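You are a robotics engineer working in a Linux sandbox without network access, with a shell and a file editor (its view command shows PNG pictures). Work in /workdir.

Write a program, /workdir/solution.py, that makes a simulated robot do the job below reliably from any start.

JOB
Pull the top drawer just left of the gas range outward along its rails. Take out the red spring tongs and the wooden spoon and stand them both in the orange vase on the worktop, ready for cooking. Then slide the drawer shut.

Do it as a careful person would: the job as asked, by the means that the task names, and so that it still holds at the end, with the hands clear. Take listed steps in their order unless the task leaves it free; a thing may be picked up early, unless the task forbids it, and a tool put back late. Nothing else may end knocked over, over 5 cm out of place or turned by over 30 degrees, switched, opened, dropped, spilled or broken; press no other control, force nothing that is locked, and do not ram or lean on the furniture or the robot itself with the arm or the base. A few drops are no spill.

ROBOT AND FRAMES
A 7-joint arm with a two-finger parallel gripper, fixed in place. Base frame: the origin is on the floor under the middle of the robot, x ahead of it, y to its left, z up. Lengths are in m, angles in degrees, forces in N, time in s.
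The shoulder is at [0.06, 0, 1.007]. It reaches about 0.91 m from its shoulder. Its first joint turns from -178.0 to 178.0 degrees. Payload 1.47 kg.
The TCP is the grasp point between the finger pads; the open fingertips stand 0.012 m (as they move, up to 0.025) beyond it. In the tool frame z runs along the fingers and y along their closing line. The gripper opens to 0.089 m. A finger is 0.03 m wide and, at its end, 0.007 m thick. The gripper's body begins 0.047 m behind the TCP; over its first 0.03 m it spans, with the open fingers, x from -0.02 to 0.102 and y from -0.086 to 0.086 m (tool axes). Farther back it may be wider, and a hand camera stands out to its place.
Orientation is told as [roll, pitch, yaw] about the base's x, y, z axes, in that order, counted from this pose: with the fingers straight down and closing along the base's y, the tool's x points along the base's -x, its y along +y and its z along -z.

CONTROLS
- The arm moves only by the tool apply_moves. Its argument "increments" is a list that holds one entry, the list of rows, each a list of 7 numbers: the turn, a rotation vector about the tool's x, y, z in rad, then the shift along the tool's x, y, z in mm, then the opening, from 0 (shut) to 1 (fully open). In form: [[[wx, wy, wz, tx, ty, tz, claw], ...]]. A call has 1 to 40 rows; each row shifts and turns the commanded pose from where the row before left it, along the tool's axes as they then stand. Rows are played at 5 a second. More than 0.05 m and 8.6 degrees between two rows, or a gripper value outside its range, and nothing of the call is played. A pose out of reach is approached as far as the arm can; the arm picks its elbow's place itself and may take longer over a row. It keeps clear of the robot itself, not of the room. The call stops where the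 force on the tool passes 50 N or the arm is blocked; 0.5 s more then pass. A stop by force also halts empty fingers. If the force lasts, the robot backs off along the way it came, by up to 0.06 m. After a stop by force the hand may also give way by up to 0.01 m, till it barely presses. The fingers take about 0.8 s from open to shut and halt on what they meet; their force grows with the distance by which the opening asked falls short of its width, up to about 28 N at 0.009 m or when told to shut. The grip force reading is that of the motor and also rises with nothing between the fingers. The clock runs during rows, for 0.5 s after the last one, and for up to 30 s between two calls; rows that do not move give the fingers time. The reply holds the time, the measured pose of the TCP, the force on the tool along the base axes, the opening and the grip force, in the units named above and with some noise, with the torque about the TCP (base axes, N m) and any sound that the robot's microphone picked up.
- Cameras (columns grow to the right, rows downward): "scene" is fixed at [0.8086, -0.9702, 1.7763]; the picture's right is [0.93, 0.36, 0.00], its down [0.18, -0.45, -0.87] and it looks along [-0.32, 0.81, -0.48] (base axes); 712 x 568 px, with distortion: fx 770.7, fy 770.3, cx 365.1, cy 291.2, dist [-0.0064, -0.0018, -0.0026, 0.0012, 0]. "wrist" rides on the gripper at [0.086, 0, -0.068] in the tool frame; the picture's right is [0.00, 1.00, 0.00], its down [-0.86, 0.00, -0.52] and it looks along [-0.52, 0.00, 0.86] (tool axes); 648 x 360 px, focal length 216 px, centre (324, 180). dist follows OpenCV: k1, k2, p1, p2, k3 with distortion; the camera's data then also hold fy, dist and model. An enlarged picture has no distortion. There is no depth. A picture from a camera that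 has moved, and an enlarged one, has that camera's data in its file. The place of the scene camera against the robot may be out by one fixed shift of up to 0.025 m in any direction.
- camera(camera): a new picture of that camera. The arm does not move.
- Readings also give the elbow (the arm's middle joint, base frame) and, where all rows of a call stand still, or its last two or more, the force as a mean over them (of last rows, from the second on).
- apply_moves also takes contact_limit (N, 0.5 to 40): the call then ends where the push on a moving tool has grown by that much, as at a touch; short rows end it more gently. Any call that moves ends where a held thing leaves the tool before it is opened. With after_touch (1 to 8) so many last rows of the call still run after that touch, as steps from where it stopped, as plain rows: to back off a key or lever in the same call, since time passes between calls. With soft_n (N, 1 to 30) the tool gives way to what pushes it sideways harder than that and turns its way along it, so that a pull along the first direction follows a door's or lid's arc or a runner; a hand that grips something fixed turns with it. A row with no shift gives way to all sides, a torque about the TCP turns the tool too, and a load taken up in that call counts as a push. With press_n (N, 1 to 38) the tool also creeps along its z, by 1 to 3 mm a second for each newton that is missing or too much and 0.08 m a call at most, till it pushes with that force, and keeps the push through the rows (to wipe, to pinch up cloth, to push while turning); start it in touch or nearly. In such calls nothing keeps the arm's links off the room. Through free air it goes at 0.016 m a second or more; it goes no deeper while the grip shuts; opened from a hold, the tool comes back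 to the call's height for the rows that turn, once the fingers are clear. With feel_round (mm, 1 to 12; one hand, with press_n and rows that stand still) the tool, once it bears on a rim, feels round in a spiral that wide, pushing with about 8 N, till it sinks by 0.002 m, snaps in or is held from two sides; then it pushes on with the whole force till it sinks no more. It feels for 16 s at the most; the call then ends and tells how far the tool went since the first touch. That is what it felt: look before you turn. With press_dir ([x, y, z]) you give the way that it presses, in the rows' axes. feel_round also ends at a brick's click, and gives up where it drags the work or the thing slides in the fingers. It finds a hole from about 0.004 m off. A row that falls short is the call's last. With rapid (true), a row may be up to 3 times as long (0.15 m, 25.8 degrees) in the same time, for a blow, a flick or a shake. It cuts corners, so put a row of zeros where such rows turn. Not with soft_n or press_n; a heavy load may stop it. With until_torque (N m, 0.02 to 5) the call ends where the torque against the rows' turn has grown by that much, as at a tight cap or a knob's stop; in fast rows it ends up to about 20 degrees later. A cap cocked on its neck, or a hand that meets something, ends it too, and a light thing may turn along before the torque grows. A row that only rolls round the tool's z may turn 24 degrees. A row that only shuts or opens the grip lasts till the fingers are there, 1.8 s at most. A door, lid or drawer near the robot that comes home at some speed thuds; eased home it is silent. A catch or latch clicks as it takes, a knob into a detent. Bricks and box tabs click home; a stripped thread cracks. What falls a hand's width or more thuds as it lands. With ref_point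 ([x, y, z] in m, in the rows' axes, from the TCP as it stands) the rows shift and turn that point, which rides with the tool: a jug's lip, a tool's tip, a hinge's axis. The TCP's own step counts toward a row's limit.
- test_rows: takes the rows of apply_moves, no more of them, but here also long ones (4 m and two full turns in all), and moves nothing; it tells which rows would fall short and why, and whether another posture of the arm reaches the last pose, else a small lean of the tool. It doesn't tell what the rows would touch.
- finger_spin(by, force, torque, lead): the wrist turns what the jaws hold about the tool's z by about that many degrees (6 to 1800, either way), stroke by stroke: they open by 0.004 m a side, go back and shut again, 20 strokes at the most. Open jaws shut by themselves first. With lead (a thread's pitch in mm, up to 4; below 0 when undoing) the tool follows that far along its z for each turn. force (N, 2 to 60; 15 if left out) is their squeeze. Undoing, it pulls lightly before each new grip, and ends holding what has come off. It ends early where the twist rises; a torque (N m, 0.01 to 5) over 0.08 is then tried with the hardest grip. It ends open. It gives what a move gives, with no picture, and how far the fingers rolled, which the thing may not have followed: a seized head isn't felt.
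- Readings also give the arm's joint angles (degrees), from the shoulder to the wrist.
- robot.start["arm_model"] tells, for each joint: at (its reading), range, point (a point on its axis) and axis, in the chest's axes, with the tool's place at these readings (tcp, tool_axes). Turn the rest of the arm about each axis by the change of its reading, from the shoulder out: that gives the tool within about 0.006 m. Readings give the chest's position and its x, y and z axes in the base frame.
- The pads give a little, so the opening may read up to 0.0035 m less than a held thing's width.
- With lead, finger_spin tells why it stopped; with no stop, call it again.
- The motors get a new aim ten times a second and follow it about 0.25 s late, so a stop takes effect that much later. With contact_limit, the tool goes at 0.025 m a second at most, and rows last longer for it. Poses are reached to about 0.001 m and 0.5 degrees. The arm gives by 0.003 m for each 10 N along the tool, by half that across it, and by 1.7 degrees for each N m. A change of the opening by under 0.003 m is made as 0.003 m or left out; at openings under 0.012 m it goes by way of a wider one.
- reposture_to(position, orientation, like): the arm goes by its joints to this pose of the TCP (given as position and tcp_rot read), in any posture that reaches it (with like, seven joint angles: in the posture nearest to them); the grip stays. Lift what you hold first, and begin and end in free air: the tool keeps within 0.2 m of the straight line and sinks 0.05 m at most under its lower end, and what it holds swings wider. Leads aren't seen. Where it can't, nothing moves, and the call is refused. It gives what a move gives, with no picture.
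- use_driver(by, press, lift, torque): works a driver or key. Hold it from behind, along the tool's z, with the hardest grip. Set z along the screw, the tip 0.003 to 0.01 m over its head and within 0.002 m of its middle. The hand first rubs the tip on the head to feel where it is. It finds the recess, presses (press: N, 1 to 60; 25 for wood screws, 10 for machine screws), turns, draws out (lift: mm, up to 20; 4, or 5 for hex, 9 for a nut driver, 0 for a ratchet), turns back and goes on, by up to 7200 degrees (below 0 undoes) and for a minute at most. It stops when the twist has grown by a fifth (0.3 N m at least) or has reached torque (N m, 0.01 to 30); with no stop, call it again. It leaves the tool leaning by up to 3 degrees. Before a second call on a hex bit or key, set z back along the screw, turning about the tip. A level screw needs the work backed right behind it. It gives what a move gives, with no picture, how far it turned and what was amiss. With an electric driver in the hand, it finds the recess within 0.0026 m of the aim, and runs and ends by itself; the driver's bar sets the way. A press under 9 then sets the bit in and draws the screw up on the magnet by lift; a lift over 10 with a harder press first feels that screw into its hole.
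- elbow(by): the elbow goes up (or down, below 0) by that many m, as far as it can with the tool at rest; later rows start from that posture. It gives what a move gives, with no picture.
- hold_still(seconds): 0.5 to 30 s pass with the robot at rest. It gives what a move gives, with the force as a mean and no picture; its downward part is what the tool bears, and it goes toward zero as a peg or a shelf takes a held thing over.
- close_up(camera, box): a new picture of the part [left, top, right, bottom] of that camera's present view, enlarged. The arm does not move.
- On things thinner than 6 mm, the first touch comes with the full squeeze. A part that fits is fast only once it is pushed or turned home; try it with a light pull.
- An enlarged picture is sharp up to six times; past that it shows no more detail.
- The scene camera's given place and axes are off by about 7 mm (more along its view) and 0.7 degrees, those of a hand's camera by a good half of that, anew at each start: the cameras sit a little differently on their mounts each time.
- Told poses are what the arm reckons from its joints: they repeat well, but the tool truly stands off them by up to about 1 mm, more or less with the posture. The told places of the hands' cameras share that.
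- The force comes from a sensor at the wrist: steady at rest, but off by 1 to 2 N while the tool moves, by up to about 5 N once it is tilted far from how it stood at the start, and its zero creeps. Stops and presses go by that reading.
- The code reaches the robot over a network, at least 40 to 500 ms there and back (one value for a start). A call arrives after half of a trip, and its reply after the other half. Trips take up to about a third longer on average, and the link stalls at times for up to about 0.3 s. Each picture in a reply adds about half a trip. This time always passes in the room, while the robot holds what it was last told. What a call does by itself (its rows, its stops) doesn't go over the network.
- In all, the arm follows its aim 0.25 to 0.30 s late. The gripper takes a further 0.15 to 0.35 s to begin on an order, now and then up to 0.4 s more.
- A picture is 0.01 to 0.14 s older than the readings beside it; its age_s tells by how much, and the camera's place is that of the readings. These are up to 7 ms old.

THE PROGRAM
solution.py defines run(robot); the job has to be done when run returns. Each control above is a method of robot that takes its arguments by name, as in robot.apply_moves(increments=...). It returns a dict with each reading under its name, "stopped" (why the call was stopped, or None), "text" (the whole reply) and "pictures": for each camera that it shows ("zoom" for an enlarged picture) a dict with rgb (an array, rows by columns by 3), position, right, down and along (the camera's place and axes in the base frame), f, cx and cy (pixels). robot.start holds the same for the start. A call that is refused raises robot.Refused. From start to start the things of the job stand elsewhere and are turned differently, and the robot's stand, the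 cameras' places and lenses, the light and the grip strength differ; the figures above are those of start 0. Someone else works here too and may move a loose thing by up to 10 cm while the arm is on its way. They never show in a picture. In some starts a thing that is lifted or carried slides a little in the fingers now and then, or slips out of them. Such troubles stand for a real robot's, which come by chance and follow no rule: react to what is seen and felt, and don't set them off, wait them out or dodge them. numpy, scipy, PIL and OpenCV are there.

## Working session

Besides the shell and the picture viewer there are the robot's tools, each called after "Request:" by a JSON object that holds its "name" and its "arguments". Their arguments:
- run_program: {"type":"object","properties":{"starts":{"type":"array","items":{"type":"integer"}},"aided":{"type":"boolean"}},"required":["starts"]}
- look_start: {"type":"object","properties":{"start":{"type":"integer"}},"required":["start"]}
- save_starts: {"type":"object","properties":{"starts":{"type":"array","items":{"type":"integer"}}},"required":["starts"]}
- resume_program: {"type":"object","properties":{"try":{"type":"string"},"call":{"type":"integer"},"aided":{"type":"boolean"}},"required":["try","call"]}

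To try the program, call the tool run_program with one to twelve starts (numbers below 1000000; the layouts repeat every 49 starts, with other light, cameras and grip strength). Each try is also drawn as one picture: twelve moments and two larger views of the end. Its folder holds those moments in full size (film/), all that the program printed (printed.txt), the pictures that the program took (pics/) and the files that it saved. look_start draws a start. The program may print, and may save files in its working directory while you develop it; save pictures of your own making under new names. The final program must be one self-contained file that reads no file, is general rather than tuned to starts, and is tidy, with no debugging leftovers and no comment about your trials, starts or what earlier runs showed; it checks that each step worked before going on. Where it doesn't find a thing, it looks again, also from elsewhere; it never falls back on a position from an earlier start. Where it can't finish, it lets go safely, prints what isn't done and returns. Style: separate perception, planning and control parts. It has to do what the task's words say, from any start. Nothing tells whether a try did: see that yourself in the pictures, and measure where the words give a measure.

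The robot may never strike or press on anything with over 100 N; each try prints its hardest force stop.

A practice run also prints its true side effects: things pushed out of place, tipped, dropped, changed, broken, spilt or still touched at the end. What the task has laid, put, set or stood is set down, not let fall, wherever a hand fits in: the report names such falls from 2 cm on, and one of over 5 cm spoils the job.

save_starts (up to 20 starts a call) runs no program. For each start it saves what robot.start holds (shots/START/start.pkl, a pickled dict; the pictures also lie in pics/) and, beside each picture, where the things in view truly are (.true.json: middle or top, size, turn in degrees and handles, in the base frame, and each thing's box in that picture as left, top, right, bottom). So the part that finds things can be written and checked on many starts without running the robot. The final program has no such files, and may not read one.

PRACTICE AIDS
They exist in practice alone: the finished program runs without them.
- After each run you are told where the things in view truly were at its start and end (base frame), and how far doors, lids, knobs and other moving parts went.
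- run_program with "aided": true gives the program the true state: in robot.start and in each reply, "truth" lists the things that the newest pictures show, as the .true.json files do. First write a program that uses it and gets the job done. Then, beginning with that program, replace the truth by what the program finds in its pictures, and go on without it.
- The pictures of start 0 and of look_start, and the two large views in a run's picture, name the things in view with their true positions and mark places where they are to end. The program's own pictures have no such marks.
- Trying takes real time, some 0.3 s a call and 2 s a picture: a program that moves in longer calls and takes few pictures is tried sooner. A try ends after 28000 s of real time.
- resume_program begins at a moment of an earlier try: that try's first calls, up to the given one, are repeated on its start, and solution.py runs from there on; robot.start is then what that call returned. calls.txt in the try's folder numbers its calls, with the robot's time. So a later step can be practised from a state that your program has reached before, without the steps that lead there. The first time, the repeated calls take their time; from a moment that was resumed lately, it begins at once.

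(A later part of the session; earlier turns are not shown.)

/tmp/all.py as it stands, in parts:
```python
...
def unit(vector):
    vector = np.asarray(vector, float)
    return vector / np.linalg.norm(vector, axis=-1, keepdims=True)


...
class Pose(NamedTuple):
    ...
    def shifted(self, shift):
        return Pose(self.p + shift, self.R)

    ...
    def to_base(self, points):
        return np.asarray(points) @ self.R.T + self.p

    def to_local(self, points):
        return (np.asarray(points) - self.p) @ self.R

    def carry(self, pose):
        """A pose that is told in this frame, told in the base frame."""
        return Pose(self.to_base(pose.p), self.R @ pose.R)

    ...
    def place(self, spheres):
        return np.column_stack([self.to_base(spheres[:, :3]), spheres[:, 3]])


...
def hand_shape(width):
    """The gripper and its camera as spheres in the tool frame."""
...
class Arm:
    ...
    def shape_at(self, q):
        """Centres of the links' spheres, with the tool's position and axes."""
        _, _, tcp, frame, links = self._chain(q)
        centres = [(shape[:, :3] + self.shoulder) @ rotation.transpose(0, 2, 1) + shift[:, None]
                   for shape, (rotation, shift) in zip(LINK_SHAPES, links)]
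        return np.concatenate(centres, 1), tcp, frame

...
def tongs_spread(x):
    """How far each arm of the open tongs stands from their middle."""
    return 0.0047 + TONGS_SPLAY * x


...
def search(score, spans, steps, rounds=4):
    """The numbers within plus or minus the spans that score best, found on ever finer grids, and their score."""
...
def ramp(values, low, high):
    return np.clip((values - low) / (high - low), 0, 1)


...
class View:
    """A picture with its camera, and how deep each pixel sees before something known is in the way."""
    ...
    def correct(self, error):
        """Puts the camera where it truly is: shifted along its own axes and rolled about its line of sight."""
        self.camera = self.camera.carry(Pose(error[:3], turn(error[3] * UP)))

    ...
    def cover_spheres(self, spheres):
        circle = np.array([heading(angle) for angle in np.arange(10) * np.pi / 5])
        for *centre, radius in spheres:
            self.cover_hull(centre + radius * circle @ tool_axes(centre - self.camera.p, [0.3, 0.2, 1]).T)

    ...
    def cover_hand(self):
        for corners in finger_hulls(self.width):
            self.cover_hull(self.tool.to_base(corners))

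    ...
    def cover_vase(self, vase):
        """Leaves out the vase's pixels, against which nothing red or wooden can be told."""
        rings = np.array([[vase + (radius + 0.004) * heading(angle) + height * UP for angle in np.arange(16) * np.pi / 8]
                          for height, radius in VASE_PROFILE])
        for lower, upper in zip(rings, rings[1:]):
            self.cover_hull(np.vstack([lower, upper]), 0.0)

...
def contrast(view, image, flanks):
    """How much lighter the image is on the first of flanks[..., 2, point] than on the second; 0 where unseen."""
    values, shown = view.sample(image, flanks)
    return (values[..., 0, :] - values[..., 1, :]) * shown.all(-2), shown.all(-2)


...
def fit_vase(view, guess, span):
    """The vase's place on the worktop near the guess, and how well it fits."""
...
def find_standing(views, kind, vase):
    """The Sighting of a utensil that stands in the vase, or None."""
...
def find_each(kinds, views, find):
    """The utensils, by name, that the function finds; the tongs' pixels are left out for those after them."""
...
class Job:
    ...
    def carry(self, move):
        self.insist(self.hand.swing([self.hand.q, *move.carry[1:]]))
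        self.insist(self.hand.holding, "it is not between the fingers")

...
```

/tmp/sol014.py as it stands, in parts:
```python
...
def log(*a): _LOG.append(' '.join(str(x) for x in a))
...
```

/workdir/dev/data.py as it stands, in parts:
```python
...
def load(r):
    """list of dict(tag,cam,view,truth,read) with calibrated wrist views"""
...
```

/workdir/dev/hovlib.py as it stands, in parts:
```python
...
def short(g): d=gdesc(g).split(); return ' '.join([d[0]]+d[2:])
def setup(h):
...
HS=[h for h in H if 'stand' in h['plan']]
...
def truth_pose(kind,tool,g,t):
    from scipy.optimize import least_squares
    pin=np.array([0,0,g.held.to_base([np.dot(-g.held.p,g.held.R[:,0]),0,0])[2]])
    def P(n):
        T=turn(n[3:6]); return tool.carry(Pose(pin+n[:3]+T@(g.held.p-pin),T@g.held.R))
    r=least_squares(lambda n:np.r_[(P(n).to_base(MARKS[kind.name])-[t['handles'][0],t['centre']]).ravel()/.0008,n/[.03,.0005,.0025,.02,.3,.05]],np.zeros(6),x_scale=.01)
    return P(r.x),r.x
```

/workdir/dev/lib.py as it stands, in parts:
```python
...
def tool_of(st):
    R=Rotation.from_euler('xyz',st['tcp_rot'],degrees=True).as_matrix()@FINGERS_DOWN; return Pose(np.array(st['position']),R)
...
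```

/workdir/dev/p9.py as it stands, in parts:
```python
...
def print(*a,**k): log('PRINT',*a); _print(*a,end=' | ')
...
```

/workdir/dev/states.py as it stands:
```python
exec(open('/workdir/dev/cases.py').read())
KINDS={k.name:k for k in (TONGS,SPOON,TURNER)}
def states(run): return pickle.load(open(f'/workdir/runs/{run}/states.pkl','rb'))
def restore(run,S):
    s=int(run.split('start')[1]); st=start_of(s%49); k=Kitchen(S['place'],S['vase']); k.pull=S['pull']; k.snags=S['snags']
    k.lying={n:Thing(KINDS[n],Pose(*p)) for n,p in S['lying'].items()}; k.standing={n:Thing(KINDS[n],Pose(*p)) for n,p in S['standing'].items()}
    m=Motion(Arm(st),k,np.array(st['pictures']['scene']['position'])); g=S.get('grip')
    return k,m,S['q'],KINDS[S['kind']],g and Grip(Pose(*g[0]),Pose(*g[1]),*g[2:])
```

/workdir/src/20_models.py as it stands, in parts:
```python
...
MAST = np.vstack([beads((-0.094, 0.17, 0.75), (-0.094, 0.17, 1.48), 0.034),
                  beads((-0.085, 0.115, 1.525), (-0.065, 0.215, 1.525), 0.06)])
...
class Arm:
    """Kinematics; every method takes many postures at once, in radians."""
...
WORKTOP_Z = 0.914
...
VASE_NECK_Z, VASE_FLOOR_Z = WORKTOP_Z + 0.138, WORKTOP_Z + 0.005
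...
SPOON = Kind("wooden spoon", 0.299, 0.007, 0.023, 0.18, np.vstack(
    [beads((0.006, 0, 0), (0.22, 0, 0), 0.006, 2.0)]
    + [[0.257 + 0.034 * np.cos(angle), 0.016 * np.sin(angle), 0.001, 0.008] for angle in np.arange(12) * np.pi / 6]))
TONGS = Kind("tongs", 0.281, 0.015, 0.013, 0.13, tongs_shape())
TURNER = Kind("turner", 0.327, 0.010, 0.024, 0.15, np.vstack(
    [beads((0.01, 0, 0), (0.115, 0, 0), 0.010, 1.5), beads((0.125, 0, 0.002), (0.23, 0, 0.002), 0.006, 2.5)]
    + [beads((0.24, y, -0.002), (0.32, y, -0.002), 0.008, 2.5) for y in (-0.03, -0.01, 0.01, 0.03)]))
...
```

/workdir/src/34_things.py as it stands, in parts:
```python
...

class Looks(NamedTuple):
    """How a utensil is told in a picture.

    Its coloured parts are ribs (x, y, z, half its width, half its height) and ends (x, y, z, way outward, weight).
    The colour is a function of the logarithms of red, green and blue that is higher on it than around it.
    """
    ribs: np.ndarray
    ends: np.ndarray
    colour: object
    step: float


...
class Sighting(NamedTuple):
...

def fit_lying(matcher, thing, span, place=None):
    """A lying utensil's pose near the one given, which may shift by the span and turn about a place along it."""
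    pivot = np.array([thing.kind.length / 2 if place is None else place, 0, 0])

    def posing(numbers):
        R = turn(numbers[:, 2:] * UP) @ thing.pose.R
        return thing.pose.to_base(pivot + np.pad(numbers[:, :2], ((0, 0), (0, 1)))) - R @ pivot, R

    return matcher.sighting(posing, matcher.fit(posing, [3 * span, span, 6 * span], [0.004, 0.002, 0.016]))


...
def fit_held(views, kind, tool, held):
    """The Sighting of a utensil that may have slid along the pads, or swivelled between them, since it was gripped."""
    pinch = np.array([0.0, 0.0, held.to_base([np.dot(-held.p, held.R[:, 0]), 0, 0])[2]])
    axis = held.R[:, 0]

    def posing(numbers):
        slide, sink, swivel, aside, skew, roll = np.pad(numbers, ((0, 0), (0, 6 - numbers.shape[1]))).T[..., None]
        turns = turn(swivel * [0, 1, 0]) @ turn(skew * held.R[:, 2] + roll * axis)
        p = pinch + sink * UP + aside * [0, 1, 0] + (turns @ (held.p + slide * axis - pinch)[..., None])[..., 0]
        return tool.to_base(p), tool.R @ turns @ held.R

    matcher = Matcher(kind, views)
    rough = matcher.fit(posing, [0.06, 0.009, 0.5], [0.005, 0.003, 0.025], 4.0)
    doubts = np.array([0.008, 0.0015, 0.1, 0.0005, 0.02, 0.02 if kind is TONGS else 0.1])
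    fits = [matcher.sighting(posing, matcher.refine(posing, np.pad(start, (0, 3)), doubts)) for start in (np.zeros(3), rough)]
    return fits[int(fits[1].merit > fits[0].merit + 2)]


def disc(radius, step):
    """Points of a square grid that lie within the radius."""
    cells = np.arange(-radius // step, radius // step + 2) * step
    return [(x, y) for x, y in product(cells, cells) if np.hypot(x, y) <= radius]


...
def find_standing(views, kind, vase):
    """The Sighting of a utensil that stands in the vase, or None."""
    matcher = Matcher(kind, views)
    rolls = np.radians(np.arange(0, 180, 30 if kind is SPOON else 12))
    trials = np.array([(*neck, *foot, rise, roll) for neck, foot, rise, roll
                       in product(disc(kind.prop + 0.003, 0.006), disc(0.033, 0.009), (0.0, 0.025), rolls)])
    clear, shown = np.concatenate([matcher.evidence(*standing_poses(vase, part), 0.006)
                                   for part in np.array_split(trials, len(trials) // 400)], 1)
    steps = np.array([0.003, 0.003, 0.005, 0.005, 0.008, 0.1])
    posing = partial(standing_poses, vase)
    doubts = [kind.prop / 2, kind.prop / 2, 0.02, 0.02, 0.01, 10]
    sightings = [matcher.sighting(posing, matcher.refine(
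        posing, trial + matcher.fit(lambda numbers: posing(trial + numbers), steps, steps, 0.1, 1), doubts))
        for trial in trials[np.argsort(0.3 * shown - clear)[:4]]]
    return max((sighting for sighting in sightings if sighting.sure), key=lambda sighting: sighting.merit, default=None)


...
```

View /tmp/v/a.png

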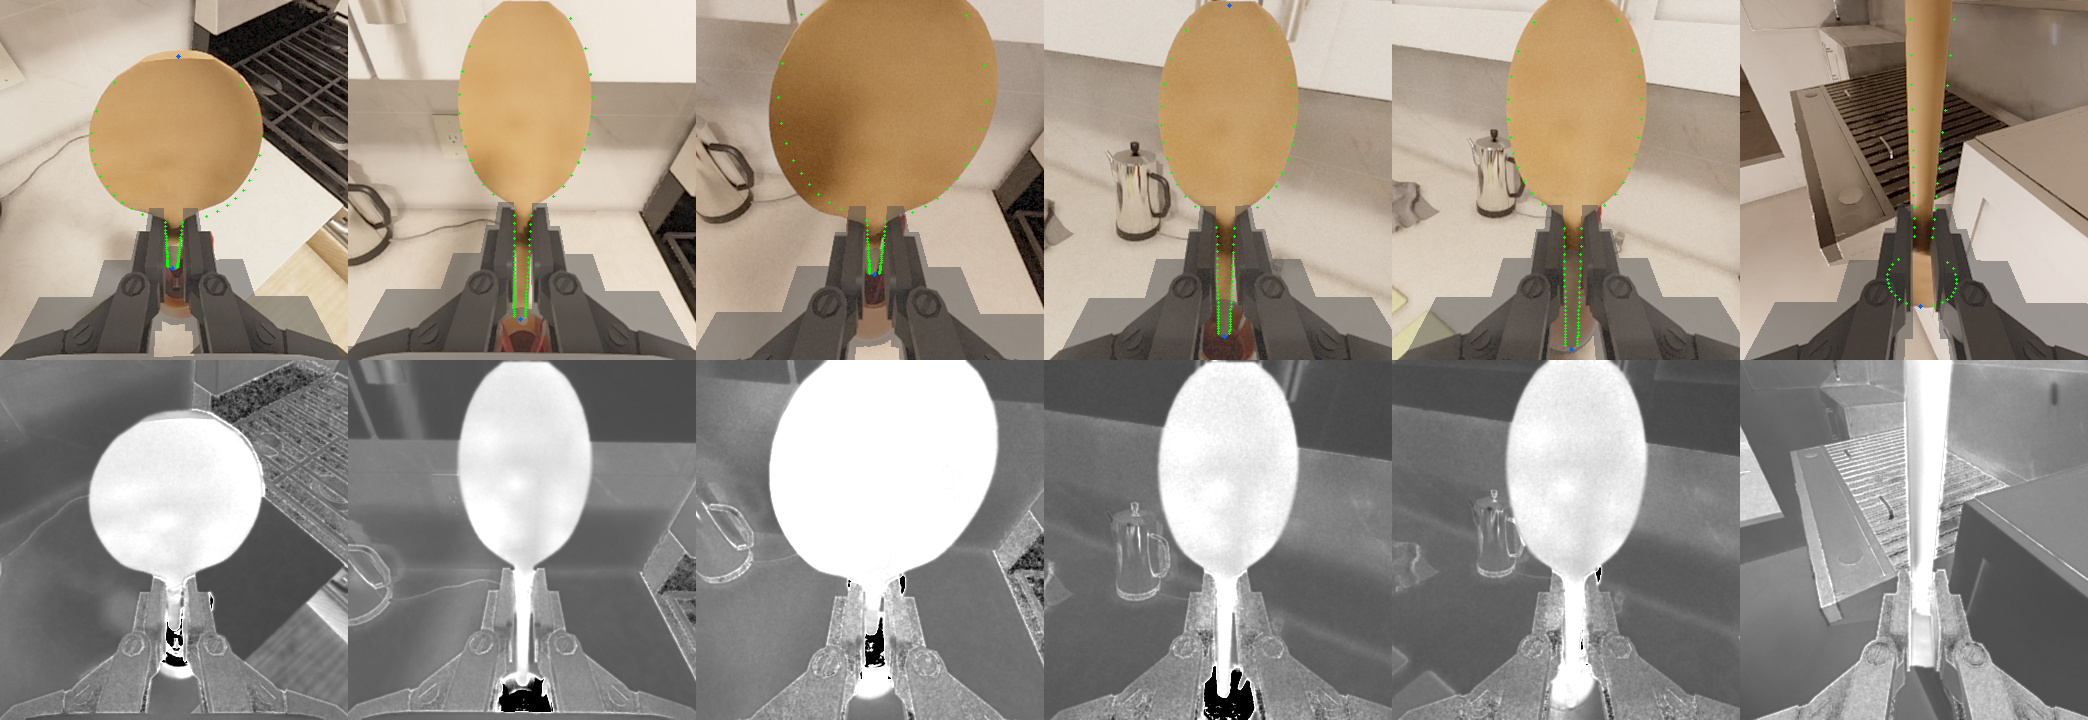

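```bash
cd /workdir && python3 - <<'EOF'
p='src/34_things.py'; s=open(p).read()
a=s.index('class Looks'); b=s.index('def fit_lying')
s=s[:a]+'''class Looks:
    """How a utensil is told in a picture.

    Its coloured parts are strips of ribs (x, y, z, half the width, half the height) and ends (x, y, z, way outward,
    weight). The colour is a function of the logarithms of red, green and blue that is higher on it than around it,
    by about the step.
    """

    def __init__(self, strips, ends, colour, step):
        self.ribs, self.ends = np.vstack(strips), np.array(ends, float)
        self.slopes = np.vstack([np.gradient(strip, strip[:, 0], axis=0) for strip in strips])
        self.colour, self.step = colour, step


def strip(x, half_width, half_height, y=0.0, z=0.0):
    return np.column_stack(np.broadcast_arrays(x, y, z, half_width, half_height))


def oval(x, middle, half_length):
    return np.sqrt(1 - ((x - middle) / half_length) ** 2)


def spoon_looks():
    handle, bowl = np.arange(0.012, 0.21, 0.008), np.arange(0.224, 0.295, 0.007)
    radius = 0.0064 - 0.0078 * handle
    return Looks([strip(handle, radius, radius), strip(bowl, 0.024 * oval(bowl, 0.257, 0.042), 0.005, z=0.003)],
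                 [(0.0, 0, 0, -1, 4), (0.299, 0, 0.004, 1, 3)],
                 lambda red, green, blue: red - (green + blue) / 2 - 3 * ramp(red - green, 0.8, 1.3), 0.15)


def tongs_looks():
    arm, paddle = np.arange(0.05, 0.18, 0.009), np.arange(0.236, 0.275, 0.006)
    strips = [strip(x, 0.002, half_height, side * tongs_spread(x)) for side in (-1, 1)
              for x, half_height in ((arm, 0.0095), (paddle, 0.015 * oval(paddle, 0.258, 0.028)))]
    ends = [(x, side * tongs_spread(x), 0, way, 1.5) for x, way in ((0.184, 1), (0.228, -1), (0.28, 1)) for side in (-1, 1)]
    return Looks(strips + [strip([0.006, 0.0225], [0.007, 0.008], [0.003, 0.009])], ends + [(0.0, 0, 0, -1, 3)],
                 lambda red, green, blue: red - green, 0.45)


def turner_looks():
    return Looks([strip(np.arange(0.015, 0.12, 0.008), 0.010, 0.008), strip(np.arange(0.13, 0.225, 0.012), 0.0045, 0.003),
                  strip(np.arange(0.25, 0.32, 0.008), 0.036, 0.002)],
                 [(-0.002, 0, 0, -1, 4), (0.326, 0, 0, 1, 2)], lambda red, green, blue: blue - 1.5 * red, 0.35)


LOOKS = {SPOON.name: spoon_looks(), TONGS.name: tongs_looks(), TURNER.name: turner_looks()}


def rib_spans(ribs, eye):
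    """The direction across each rib as it is seen from the eye, and half its width that way."""
    across = unit(np.cross(eye - ribs[:, :3], [1, 0, 0]))
    return across, np.linalg.norm(across[..., 1:] * ribs[:, 3:], axis=-1, keepdims=True)


class Sighting(NamedTuple):
    """A utensil's pose, with the weight of its marks that show clearly and of those that could."""
    pose: Pose
    clear: float
    shown: float

    @property
    def sure(self):
        return self.clear > max(0.45 * self.shown, 8)

    @property
    def merit(self):
        return self.clear - 0.55 * self.shown


class Matcher:
    """Fits poses of one kind of utensil to pictures. A posing is a function that makes poses of rows of numbers."""

    def __init__(self, kind, views):
        self.kind, self.looks, self.views = kind, LOOKS[kind.name], views
        self.images = [self.looks.colour(*view.logs) for view in views]

    def _marks(self, view, image, p, R, slack):
        """For each pose, the weight of the ribs and ends that show clearly, and the weight of those that could."""
        ribs, ends = self.looks.ribs, self.looks.ends
        eye = np.einsum("ni,nij->nj", view.camera.p - p, R)[:, None]
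        centres, (across, half) = ribs[:, :3], rib_spans(ribs, eye)
        slack = max(slack, 1.2 * np.linalg.norm(eye[0, 0] - centres.mean(0)) / view.focal[0])
        pairs = [[centres + side * across * np.maximum(half - slack, 0), centres + side * across * (half + slack)]
                 for side in (-1, 1)]
        tips, outward = ends[:, :3], 1.3 * slack * np.outer(ends[:, 3], [1, 0, 0])
        pairs.append([np.broadcast_to(tips + sign * outward, (len(p), *tips.shape)) for sign in (-1, 1)])
        flanks = np.stack([np.concatenate(part, 1) for part in zip(*pairs)], 1)
        steps, shown = contrast(view, image, flanks @ R.transpose(0, 2, 1)[:, None] + p[:, None, None])
        left, right, tip = np.split(np.tanh(steps / self.looks.step), [len(ribs), 2 * len(ribs)], 1)
        left_shown, right_shown, tip_shown = np.split(shown, [len(ribs), 2 * len(ribs)], 1)
        squareness = 1 - unit(eye - np.vstack([centres, tips]))[..., 0] ** 2
        weights = squareness * np.hstack([2.0 * (left_shown & right_shown), ends[:, 4] * tip_shown])
        clear = np.hstack([np.minimum(left, right) + 0.25 * np.abs(left - right), tip])
        return (weights * clear).sum(1), weights.sum(1)

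    def evidence(self, p, R, slack, shifts=None):
        shifts = np.zeros((len(self.views), 3)) if shifts is None else shifts
        return np.sum([self._marks(view, image, p + shift, R, slack)
                       for view, image, shift in zip(self.views, self.images, shifts)], 0)

    def sighting(self, posing, numbers, shifts=None):
        p, R = posing(numbers[None])
        return Sighting(Pose(p[0], R[0]), *map(float, self.evidence(p, R, 0.003, shifts)[:, 0]))

    def fit(self, posing, spans, steps, doubt=1.0, reach=2):
        """The numbers within the spans that fit best, found on grids."""
        spans, steps, best, usual = np.array(spans), np.array(steps), np.zeros(len(spans)), 0.5

        def score(numbers, slack):
            clear, shown = self.evidence(*posing(numbers), slack)
            return clear - usual * shown - doubt * ((numbers / spans) ** 2).sum(1)

        for slack, span, step in ((0.003, spans, steps), (0.0012, reach ** 2 * steps / 2, steps / 2)):
            best = best + search(lambda changes: score(best + changes, slack), span, step, 2)[0]
            clear, shown = self.evidence(*posing(best[None]), 0.0012)
            usual = 0.85 * clear[0] / max(shown[0], 1)
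        return best

    def _edges(self, view, image, pose, reach):
        """Points of the outline in the utensil's frame, each with the plane through the camera in which it shows.

        A plane is given by its normal, which is the longer the more exactly the edge can be told.
        """
        looks, eye = self.looks, pose.to_local(view.camera.p)
        here, next_to = (np.vstack([ribs[:, :3] + side * np.multiply(*rib_spans(ribs, eye)) for side in (-1, 1)])
                         for ribs in (looks.ribs, looks.ribs + 0.001 * looks.slopes))
        across = rib_spans(looks.ribs, eye)[0]
        points = np.vstack([here, looks.ends[:, :3]])
        tangents = np.vstack([next_to - here, np.cross(looks.ends[:, :3] - eye, [1, 0, 0])])
        outward = np.vstack([-across, across, np.outer(looks.ends[:, 3], [2, 0, 0])])
        pixel = np.linalg.norm(eye - points, axis=1) / view.focal[0]
        offsets = np.linspace(-reach, reach, 41)
        tried = points[:, None] + offsets[:, None] * outward[:, None]
        flank = (np.maximum(pixel, 0.0004)[:, None] * outward)[:, None]
        steps, shown = contrast(view, image, pose.to_base(np.stack([tried - flank, tried + flank], 1)))
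        best = np.argmax(steps * (1 - 0.3 * (offsets / reach) ** 2), 1)
        normals = unit(np.cross(tried[np.arange(len(points)), best] - eye, tangents))
        clarity = ramp(steps.max(1) / looks.step, 0.25, 0.8) * shown.all(1)
        return points, normals @ pose.R.T * (clarity / np.hypot(0.0007, 0.7 * pixel))[:, None]

    def refine(self, posing, numbers, doubts):
        """The Sighting that the edges near the outline make of the numbers, each expected within its doubt of zero.

        Each camera is allowed to be a little off its place, too.
        """
        doubts = np.concatenate([doubts, np.repeat([view.doubt for view in self.views], 3)])
        count, state = len(numbers), np.pad(numbers, (0, 3 * len(self.views)))

        def poses(state):
            p, R = posing(state[None, :count])
            return [Pose(p[0] + shift, R[0]) for shift in state[count:].reshape(-1, 3)]

        def misses(state, edges):
            parts = [np.arcsinh(((pose.to_base(points) - view.camera.p) * normals).sum(1))
                     for view, pose, (points, normals) in zip(self.views, poses(state), edges)]
            return np.concatenate(parts + [state / doubts])

        for reach, doubted in ((0.004, 1.5), (0.003, 0.5), (0.002, 0)):
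            edges = [self._edges(view, image, pose, reach + doubted * view.doubt)
                     for view, image, pose in zip(self.views, self.images, poses(state))]
            state = least_squares(misses, state, x_scale=doubts, ftol=1e-3, args=(edges,)).x
        return self.sighting(posing, state[:count], state[count:].reshape(-1, 3))


'''+s[b:]
a=s.index('    matcher = Matcher(kind, views)\n    rough'); b=s.index('def disc')
s=s[:a]+'''    guesses = [np.zeros(3)] + [Matcher(kind, [view]).fit(posing, [0.06, 0.009, 0.5], [0.005, 0.003, 0.025], 4.0) for view in views]
    matcher, doubts = Matcher(kind, views), [0.015, 0.0015, 0.1, 0.0005, 0.02, 0.02 if kind is TONGS else 0.15]
    sightings = [matcher.refine(posing, np.pad(guess, (0, 3)), doubts) for guess in guesses]
    expected = tool.to_base(held.p)
    return max(sightings, key=lambda sighting: sighting.merit - 60 * np.linalg.norm(sighting.pose.p - expected))


'''+s[b:]
s=s.replace('''    sightings = [matcher.sighting(posing, matcher.refine(
        posing, trial + matcher.fit(lambda numbers: posing(trial + numbers), steps, steps, 0.1, 1), doubts))
        for trial in trials[np.argsort(0.3 * shown - clear)[:4]]]
''','''    sightings = [matcher.refine(posing, trial + matcher.fit(lambda numbers: posing(trial + numbers), steps, steps, 0.1, 1), doubts)
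                 for trial in trials[np.argsort(0.3 * shown - clear)[:4]]]
''')
open(p,'w').write(s)
EOF
cat > /tmp/t21.py <<'EOF'
exec(open('/workdir/dev/hovlib.py').read())
for i,h in enumerate(HS):
    if len(sys.argv)>1 and i%2!=int(sys.argv[1]): continue
    kind,tool,W,Z,g,vase,t=setup(h); P,n=truth_pose(kind,tool,g,t)
    t0=time.time(); f=lambda Q:(P.to_local(Q.p)*1e3).round().astype(int)
    s=fit_held([Z,W],kind,tool,g.held); dt=time.time()-t0
    print('%2d'%i,h['run'][9:],kind.name[0],'c'+short(g).split('c')[1][:2],'LOW' if tool.p[2]<1.16 else '',f(tool.carry(g.held)),'->',f(s.pose),'%.0f/%.0f'%(s.clear,s.shown),end=' |\n')
print(99,dt)
EOF
export OMP_NUM_THREADS=1; (python3 /tmp/t21.py 0 > /tmp/o1.txt 2>&1 &  python3 /tmp/t21.py 1 > /tmp/o2.txt 2>&1; wait); sort -n /tmp/o1.txt /tmp/o2.txt | sed 's/  */ /g; s/\[ /[/g' | paste - - -
```

```text
 0 57 t c-1 [-3 -5 11] -> [1 -1 2] 78/117 |	 1 57 t c-1 LOW [-3 -3 1] -> [3 -2 6] 24/29 |	 2 57 w c1 [2 -1 0] -> [2 2 4] 46/61 |
 3 57 w c1 LOW [2 1 -1] -> [1 0 -3] 20/28 |	 4 59 t c1 [2 -3 -2] -> [3 -1 2] 81/106 |	 5 59 t c1 LOW [1 -4 -1] -> [3 -3 0] 59/63 |
 6 60 t c-1 [-1 -9 8] -> [2 -2 2] 75/94 |	 7 60 t c-1 [-1 -6 9] -> [2 1 2] 71/89 |	 8 60 t c-1 LOW [-2 -6 9] -> [-1 0 7] 14/16 |
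 9 60 w c-1 [0 1 0] -> [-2 -1 2] 51/55 |	10 60 w c-1 LOW [-1 1 -9] -> [11 1 12] 8/11 |	11 61 t c-1 [0 -2 8] -> [3 1 6] 99/99 |
12 61 t c-1 LOW [0 -2 9] -> [4 2 6] 32/32 |	13 61 w c1 [-3 -2 11] -> [1 -1 17] 19/19 |	14 61 w c1 LOW [-3 -1 12] -> [1 -2 13] 20/21 |
15 64 t c-1 [0 1 17] -> [2 -1 4] 76/88 |	16 64 t c-1 [0 1 16] -> [3 -1 4] 72/82 |	17 64 t c-1 [0 1 15] -> [0 0 1] 70/86 |
18 64 t c-1 [0 0 16] -> [0 -1 4] 59/70 |	19 64 t c-1 [6 0 10] -> [1 -1 3] 64/85 |	20 64 t c-1 [5 -1 7] -> [1 -2 2] 57/70 |
21 64 t c-1 [5 1 5] -> [1 0 3] 66/84 |	22 64 t c-1 [5 0 5] -> [1 -1 3] 56/69 |	23 64 t c-1 [5 1 2] -> [1 -1 2] 65/85 |
24 64 t c-1 LOW [4 -1 -2] -> [2 -2 3] 27/28 |	25 64 w c-1 [2 0 39] -> [-4 0 4] 57/58 |	26 64 w c-1 [2 0 39] -> [-4 -1 4] 56/58 |
27 64 w c-1 LOW [1 1 34] -> [-3 -2 -9] 21/22 |	28 65 t c1 [-1 1 -2] -> [3 4 -5] 52/64 |	29 65 t c1 LOW [-2 -2 0] -> [2 -2 3] 44/48 |
30 68 t c-1 [6 -2 17] -> [2 1 8] 70/72 |	31 68 t c-1 [2 0 16] -> [2 2 4] 72/74 |	32 68 t c-1 LOW [4 -2 12] -> [3 1 12] 23/24 |
33 70 t c-1 [2 2 12] -> [1 3 -1] 99/109 |	34 70 t c-1 [2 3 13] -> [1 4 0] 102/111 |	35 70 t c-1 LOW [3 2 12] -> [4 1 14] 31/31 |
36 71 t c-1 [-4 2 20] -> [0 -1 7] 73/89 |	37 71 t c-1 [-4 1 16] -> [0 -2 5] 66/72 |	38 71 t c-1 [2 0 10] -> [1 -2 4] 67/87 |
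39 71 t c-1 [4 1 11] -> [1 -1 7] 70/87 |	40 71 t c-1 [3 2 9] -> [1 -1 4] 68/79 |	41 71 t c-1 [4 1 11] -> [1 0 6] 71/89 |
42 71 t c-1 [4 1 10] -> [0 -1 5] 69/80 |	43 71 t c-1 [4 2 11] -> [0 0 6] 71/90 |	44 71 t c-1 LOW [4 1 -4] -> [4 2 5] 17/20 |
45 71 w c-1 [1 2 -3] -> [-2 1 -1] 39/45 |	46 71 w c-1 LOW [2 2 25] -> [6 1 -13] 15/18 |	47 72 t c-1 [5 13 35] -> [0 6 4] 62/66 |
48 72 t c-1 [4 16 37] -> [0 8 5] 59/63 |	49 72 t c-1 [6 15 37] -> [-1 7 3] 59/62 |	50 72 t c-1 [-4 6 -5] -> [-2 7 3] 78/79 |
51 72 t c-1 [-5 4 -5] -> [0 7 1] 74/77 |	52 72 t c-1 [-4 6 -7] -> [0 9 2] 62/62 |	53 72 t c-1 [-4 5 -7] -> [0 7 1] 55/57 |
54 72 t c-1 [0 7 -11] -> [0 8 -4] 74/77 |	55 72 t c-1 [-1 6 -10] -> [0 7 -2] 86/89 |	56 72 t c-1 LOW [-1 6 -10] -> [3 10 4] 30/30 |
57 72 w c1 [-5 4 -5] -> [3 4 -4] 37/42 |	58 72 w c1 LOW [-6 6 -5] -> [2 9 -7] 7/9 |	59 76 t c-1 [5 3 4] -> [4 5 3] 58/59 |
60 76 t c-1 LOW [5 4 3] -> [3 5 8] 30/30 |	61 76 w c-1 [-3 3 -3] -> [3 2 -1] 30/30 |	62 76 w c-1 [-3 4 -4] -> [2 2 -3] 30/30 |
63 76 w c-1 [-2 3 -3] -> [7 3 -13] 36/36 |	64 76 w c-1 [-1 2 -17] -> [4 2 -11] 34/34 |	65 76 w c-1 [-2 3 -17] -> [5 1 -1] 35/36 |
66 76 w c-1 [-3 2 -16] -> [5 1 -3] 39/39 |	67 76 w c-1 [5 4 3] -> [4 3 0] 45/46 |	68 76 w c-1 [8 5 12] -> [3 2 -6] 35/35 |
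69 76 w c-1 [9 4 12] -> [4 2 -1] 32/32 |	70 76 w c1 [-1 2 -2] -> [2 0 -5] 23/23 |	71 76 w c1 [-1 3 -2] -> [3 1 -3] 24/24 |
72 76 w c1 [-1 1 -3] -> [3 1 -5] 23/23 |	73 76 w c1 [-2 2 -15] -> [3 2 -10] 25/25 |	74 77 t c-1 [3 3 10] -> [1 3 0] 84/111 |
75 77 t c-1 [4 1 13] -> [1 2 2] 84/111 |	76 77 t c-1 LOW [3 1 11] -> [-1 1 16] 28/28 |	99 0.6698074340820312
99 0.6707108020782471		
```

```bash
cd /workdir && cat > dev/stands.py <<'EOF'
"""collects the check_vase pictures of traced runs -> /tmp/std.pkl"""
import sys,pickle,re,os,numpy as np
out=[]
for run in sorted(r for r in os.listdir('/workdir/runs') if r[:3] in sys.argv[1:]):
    L=pickle.load(open(f'/workdir/runs/{run}/log.pkl','rb')); lines=open(f'/workdir/runs/{run}/calls.log').read().split('\n')
    sv=[l for l in lines if l.startswith('< survey')][0]; cam=np.array(eval(re.search(r"'cam', (\[.*?\])",sv).group(1)))/1e3; sc=np.array(eval(re.search(r"'scene', (\[.*?\])",sv).group(1)))/1e3
    n=0
    for l in lines:
        m=re.match(r'  #(\d+)',l)
        if m: n=int(m.group(1))
        if l.startswith('< check_vase') and L[n+1][0]=='close_up':
            T={}
            for c,k,rep in L[:n+3]:
                for t in rep.get('truth',[]) or []: T[t['name']]=t
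            out.append(dict(run=run,n=n,read={k:v for k,v in L[n][2].items() if k not in('pictures','truth')},zoom=L[n+1][2]['pictures']['zoom'],wrist=L[n+2][2]['pictures']['wrist'],truth=T,cam=cam,scene=sc,line=l))
pickle.dump(out,open('/tmp/std.pkl','wb')); print(len(out))
EOF
python3 dev/stands.py 014; cat > /tmp/t25.py <<'EOF'
exec(open('/workdir/dev/hovlib.py').read())
S=pickle.load(open('/tmp/std.pkl','rb')); ims=[]
for i,h in enumerate(S):
    if i%2!=int(sys.argv[1]): continue
    tool=tool_of(h['read']); w=h['read']['grip_width']; s=int(h['run'].split('start')[1]); arm=Arm(start_of(s%49))
    W=View(h['wrist'],tool,w); W.correct(h['cam']); W.cover_hand(); Z=View(h['zoom']); Z.camera=Z.camera.shifted(h['scene'])
    Z.cover_spheres(np.vstack([np.column_stack([arm.shape_at(np.radians(h['read']['joint angles'])[None])[0][0],arm.radii]),tool.place(hand_shape(w)),MAST]))
    vase=np.array([*h['truth']['vase']['centre'][:2],WORKTOP_Z]); vw,mw=fit_vase(W,vase,.01); vz,mz=fit_vase(Z,vase,.01)
    for v in (W,Z): v.cover_vase(vase)
    kinds=[k for k in (TONGS,SPOON) if k.name[:3] in h['line']]; t0=time.time()
    F=find_each(kinds,[Z,W],lambda views,kind:find_standing(views,kind,vase)); o=[]
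    for n,th in F.items():
        t=h['truth'][n]; e=th.pose.to_local([t['handles'][0],t['centre']])
        nk=th.pose.p+th.pose.R[:,0]*(VASE_NECK_Z-th.pose.p[2])/th.pose.R[2,0]
        o.append('%s h%s c%s neck%s foot%s'%(n[:3],*[(x*1e3).round().astype(int) for x in (e[0],e[1],(nk-vase)[:2],th.pose.p-vase)]))
    print('%2d'%i,h['run'][9:],'vase w',((vw-vase)[:2]*1e3).round(),'%.2f'%mw,'z',((vz-vase)[:2]*1e3).round(),'%.2f'%mz,*o,'%.1fs'%(time.time()-t0))
EOF
export OMP_NUM_THREADS=1; (python3 /tmp/t25.py 0 > /tmp/o1.txt 2>&1 &  python3 /tmp/t25.py 1 > /tmp/o2.txt 2>&1; wait); sort -n /tmp/o1.txt /tmp/o2.txt | sed 's/  */ /g; s/\[ /[/g'
```

```text
18
 0 57 vase w [3. 1.] 0.68 z [0. 1.] 0.73 ton h[117 3 5] c[148 -12 3] neck[7 -2] foot[-10 12 4] 3.0s
 1 57 vase w [5. -3.] 0.68 z [0. 1.] 0.71 ton h[114 1 0] c[147 -14 -1] neck[7 -4] foot[-20 15 4] woo h[91 0 -3] c[151 0 0] neck[-17 8] foot[20 -17 2] 5.2s
 2 59 vase w [4. -1.] 0.75 z [4. 0.] 0.71 ton h[115 -1 -4] c[146 14 -4] neck[4 2] foot[-18 1 5] 2.5s
 3 60 vase w [-2. -7.] 0.70 z [3. 1.] 0.68 ton h[116 -3 2] c[147 -17 2] neck[-3 -8] foot[9 13 3] 2.5s
 4 60 vase w [-0. -4.] 0.67 z [1. -1.] 0.64 ton h[116 5 2] c[146 -11 1] neck[3 -10] foot[20 5 5] woo h[91 -16 -8] c[150 -11 -6] neck[-1 -3] foot[2 7 1] 4.7s
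 5 61 vase w [2. -1.] 0.69 z [-4. -1.] 0.77 ton h[117 0 -8] c[148 15 -6] neck[4 0] foot[-25 -1 5] 2.5s
 6 61 vase w [2. -4.] 0.66 z [-6. -1.] 0.69 ton h[117 2 -8] c[148 17 -6] neck[4 -2] foot[-21 -1 4] woo h[89 -5 8] c[147 -2 7] neck[-10 2] foot[45 8 11] 4.6s
 7 64 vase w [3. 0.] 0.71 z [0. -1.] 0.73 ton h[116 1 5] c[147 -14 4] neck[3 -2] foot[-7 17 5] 2.4s
 8 64 vase w [1. 2.] 0.67 z [1. -1.] 0.65 ton h[116 2 2] c[147 -12 1] neck[8 -2] foot[-19 29 6] woo h[91 7 -19] c[150 6 -13] neck[-5 -17] foot[-3 -1 2] 4.9s
 9 65 vase w [3. 1.] 0.72 z [1. -0.] 0.59 ton h[116 5 6] c[148 -11 5] neck[7 0] foot[-5 24 5] 2.5s
10 68 vase w [5. -2.] 0.74 z [1. -1.] 0.71 ton h[115 1 -11] c[147 16 -8] neck[0 -2] foot[-21 -12 7] 2.4s
11 70 vase w [2. 6.] 0.75 z [-1. 4.] 0.73 ton h[115 1 -2] c[146 15 -1] neck[3 5] foot[-8 -13 5] 2.5s
12 71 vase w [5. -1.] 0.68 z [2. 0.] 0.68 ton h[118 -1 4] c[149 -15 3] neck[2 -7] foot[-8 14 3] 2.4s
13 71 vase w [4. -3.] 0.69 z [2. 0.] 0.65 ton h[116 1 3] c[147 -13 1] neck[4 -8] foot[-5 14 4] woo h[91 1 8] c[150 1 8] neck[10 16] foot[13 -29 5] 4.6s
14 72 vase w [1. 5.] 0.76 z [-0. 2.] 0.75 ton h[114 0 -4] c[146 14 -3] neck[-1 5] foot[2 -27 7] 2.4s
15 72 vase w [-3. -1.] 0.65 z [-0. 2.] 0.70 ton h[118 1 -4] c[150 15 0] neck[0 7] foot[4 -29 4] woo h[91 -1 2] c[149 7 15] neck[22 -3] foot[-39 10 7] 4.8s
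16 76 vase w [-1. 1.] 0.69 z [-5. -2.] 0.77 ton h[116 -1 -8] c[148 14 -6] neck[-3 3] foot[12 -25 6] 2.4s
17 77 vase w [3. 1.] 0.71 z [0. 0.] 0.66 ton h[117 0 -5] c[149 15 -3] neck[6 0] foot[-19 -3 3] 2.4s
```

```bash
cd /workdir && grep -n -m1 -A42 "> carry_out" runs/014_start59/calls.log | cut -c1-230; grep -n -B3 -A8 "tilt13" runs/014_start77/calls.log | cut -c1-260 | head -40
```

```text
35:> carry_out ('tongs', 'drag L95 t-0 c1 r0', 'cost 0.9 0.9')
36-  #33 apply t62 cpu3 [0.3723, 0.1526, 0.9449] F [0.5, -0.4, -0.2] w 0.0199 q [29, -24, 9, 146, -22, 58, 110]    
37-  #34 repos t64  [0.4406, 0.295, 1.0986] F [0.0, 0.0, 0.8] w 0.0199 q [53, -27, -17, 139, 18, 28, 51] dq0   
38-  #35 repos t67  [0.5715, 0.1983, 1.1962] F [1.0, -0.4, 0.8] w 0.0199 q [78, -31, -44, 131, 57, -3, -8] dq0   
39-  #36 repos t69  [0.5983, 0.0552, 1.0378] F [1.0, -0.7, 0.6] w 0.0199 q [100, -33, -71, 124, 98, -32, -67] dq2   
40-  #37 repos t71  [0.4258, 0.032, 0.8907] F [-0.3, -0.1, 0.1] w 0.0199 q [125, -42, -95, 117, 134, -67, -123] dq3   
41-> aim
42-< aim [0, 2, 0]
43-  #39 apply t78  [0.4264, 0.0319, 0.7876] F [-0.5, 0.2, 3.4] w 0.0199 q [133, -48, -108, 123, 122, -56, -115]  {'contact_limit': 10} STOP stopped in row 7: the force on the tool changed by as much as was asked; the commanded po
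44-  #40 apply t79  [0.4263, 0.0317, 0.7875] F [0.0, 0.4, 1.3] w 0.0199 q [133, -48, -108, 123, 122, -56, -115]    
45-  #41 apply t81  [0.4262, 0.0322, 0.8912] F [-0.6, 0.0, 0.1] w 0.0199 q [125, -43, -94, 118, 133, -68, -122]    
46-< carry_out RAISES stopped in row 7: the force on the tool changed by as much as was asked; the commanded pose now lies on the row's line, as far along as the tool got
47-PRINT The tongs: stopped in row 7: the force on the tool changed by as much as was asked; the commanded pose now lies on the row's line, as far along as the tool got
48-> track_vase
49-< track_vase (np.float64(0.072), [4, -1])
50-  #43 apply t84  [0.426, 0.0321, 0.8905] F [-0.3, -0.2, 0.0] w 0.0889 q [125, -43, -94, 118, 132, -68, -122]    
51-> look_over
52-  #44 repos t86  [0.3446, 0.1302, 0.9929] F [0.5, -0.7, 0.0] w 0.0889 q [78, -14, -28, 129, 147, -62, -84] dq2   
53-< look_over ('FOUND', ['floor', 'pull 0.394 true 0.392', 'woo [3, -2, -2] tilt0 at [-0.25, 0.02, 0.05, 0.02]', 'tur [-1, -2, -4] tilt0 at [-0.26, 0.11, 0.06, 0.11]', 'ton [1, -3, -3] tilt0 at [-0.17, -0.06, 0.11, -0.12]'])
54-> carry_out ('tongs', 'drag L95 t-0 c1 r0', 'cost 1.2 1.2')
55-  #46 apply t92 cpu3 [0.3447, 0.1304, 0.9934] F [0.5, -0.6, -0.2] w 0.0199 q [78, -14, -28, 129, 147, -62, -84]    
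56-  #47 repos t94  [0.544, 0.1734, 1.1141] F [1.1, -1.0, 0.6] w 0.0199 q [79, -24, -38, 130, 98, -26, -48] dq3   
57-  #48 repos t96  [0.5473, 0.2433, 1.1776] F [0.1, 0.3, 0.8] w 0.0199 q [85, -35, -52, 132, 45, 7, -9] dq0   
58-  #49 repos t99  [0.4723, 0.2147, 1.0577] F [-0.5, 0.4, 0.9] w 0.0199 q [89, -47, -64, 134, -6, 42, 30] dq0   
59-  #50 repos t101  [0.4511, 0.0297, 0.8903] F [-0.2, -0.1, 0.1] w 0.0199 q [92, -56, -76, 135, -56, 76, 67] dq1   
60-> aim
61-< aim [0, 0, 0]
62-  #52 apply t108  [0.4525, 0.0322, 0.781] F [-1.0, -1.1, 2.2] w 0.0199 q [100, -57, -95, 139, -71, 62, 72]  {'contact_limit': 10} STOP stopped in row 8: the force on the tool changed by as much as was asked; the commanded pose 
63-  #53 apply t108  [0.4525, 0.0322, 0.7811] F [-0.7, -1.3, 1.9] w 0.0199 q [100, -57, -95, 139, -70, 62, 72]    
64-  #54 apply t111  [0.4512, 0.0307, 0.8905] F [-0.2, -0.1, -0.1] w 0.0199 q [92, -56, -76, 135, -56, 75, 66]    
65-< carry_out RAISES stopped in row 8: the force on the tool changed by as much as was asked; the commanded pose now lies on the row's line, as far along as the tool got
66-PRINT The tongs: stopped in row 8: the force on the tool changed by as much as was asked; the commanded pose now lies on the row's line, as far along as the tool got
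67-> track_vase
68-< track_vase (np.float64(0.0), [4, -1])
69-  #56 apply t113  [0.4512, 0.0307, 0.8906] F [-0.3, 0.0, 0.0] w 0.0889 q [92, -56, -76, 135, -56, 75, 66]    
70-> look_over
71-  #57 repos t116  [0.3663, 0.1523, 0.9448] F [0.6, -0.7, -0.3] w 0.0889 q [93, -35, -46, 143, -48, 76, 132] dq6   
72-< look_over ('FOUND', ['floor', 'pull 0.396 true 0.392', 'woo [2, -2, -2] tilt0 at [-0.25, 0.02, 0.05, 0.02]', 'tur [-3, -2, -4] tilt0 at [-0.26, 0.11, 0.06, 0.11]', 'ton [0, -6, -1] tilt0 at [-0.17, -0.06, 0.11, -0.12]'])
73-> carry_out ('tongs', 'drag L135 t-20 c-1 r0', 'cost 1.2 1.2')
74-  #59 apply t121 cpu3 [0.3665, 0.1521, 0.9448] F [0.4, -0.6, -0.2] w 0.0242 q [93, -35, -46, 143, -48, 76, 132]    
75-  #60 repos t124  [0.4142, 0.1307, 0.9447] F [0.2, -0.8, -0.2] w 0.0242 q [92, -40, -54, 142, -54, 72, 69] dq0   
76-  #61 repos t126  [0.4572, 0.1, 0.9372] F [0.5, -0.6, -0.2] w 0.0242 q [94, -46, -63, 140, -62, 69, 6] dq3   
77-  #62 repos t128  [0.4931, 0.0657, 0.9227] F [0.3, -0.5, -0.1] w 0.0242 q [90, -44, -70, 139, -65, 59, -59] dq3   
93-  #73 apply t159  [0.481, 0.1619, 0.8987] F [-0.1, 0.0, -0.1] w 0.0888 q [-63, -23, 80, 134, 38, 48, 127]    
94-> look_over
95-  #74 repos t161  [0.4241, 0.1162, 0.9548] F [0.0, -0.3, 0.0] w 0.0888 q [15, -26, 6, 148, -5, 44, 53] dq0   
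96:< look_over ('FOUND', ['floor', 'pull 0.388 true 0.390', 'tur [3, 0, -2] tilt0 at [-0.25, 0.11, 0.08, 0.11]', 'woo [0, 1, 0] tilt13 at [-0.31, 0.02, -0.01, 0.02]'])
97-> track_vase
98-< track_vase (np.float64(0.002), [1, 1])
99-  #77 apply t184  [0.4241, 0.1163, 0.9547] F [0.0, -0.3, -0.2] w 0.0888 q [15, -26, 6, 148, -5, 44, 54]    
100-> look_over
101-  #78 repos t185  [0.4043, 0.1371, 0.9457] F [0.4, -0.3, -0.1] w 0.0888 q [15, -29, 13, 153, -14, 41, 67] dq1   
102:< look_over ('FOUND', ['floor', 'pull 0.388 true 0.390', 'tur [2, -1, -1] tilt0 at [-0.25, 0.11, 0.08, 0.11]', 'woo [6, 0, 0] tilt13 at [-0.31, 0.02, -0.01, 0.02]'])
103-> slide_once
104-  #80 apply t208 cpu20 [0.4044, 0.1371, 0.9458] F [0.4, -0.4, -0.2] w 0.0356 q [15, -29, 13, 153, -14, 41, 67]    
105-  #81 repos t209  [0.4207, 0.0629, 0.9433] F [0.2, -0.9, 0.2] w 0.0356 q [3, -25, 11, 148, -5, 49, 73] dq1   
106-  #82 repos t211  [0.3726, -0.153, 0.9291] F [0.0, 0.2, 0.3] w 0.0356 q [-39, -5, -5, 131, 28, 78, 98] dq2   
107-  #83 repos t212  [0.2815, -0.0993, 0.8137] F [0.3, -0.1, 0.7] w 0.0356 q [-53, 19, -13, 145, 47, 86, 107] dq1   
108-  #84 apply t214  [0.2963, -0.0659, 0.8007] F [-0.3, 0.3, 1.0] w 0.0356 q [-50, 18, -10, 150, 52, 81, 105]    
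109-  #85 apply t216  [0.3087, -0.0382, 0.7924] F [0.2, 0.2, 0.7] w 0.0356 q [-48, 18, -8, 152, 57, 78, 104]  {'contact_limit': 8}  
110-  #86 apply t217  [0.3079, -0.0386, 0.7909] F [-1.4, -0.8, 0.7] w 0.0116 q [-48, 19, -8, 152, 57, 78, 104]    
```

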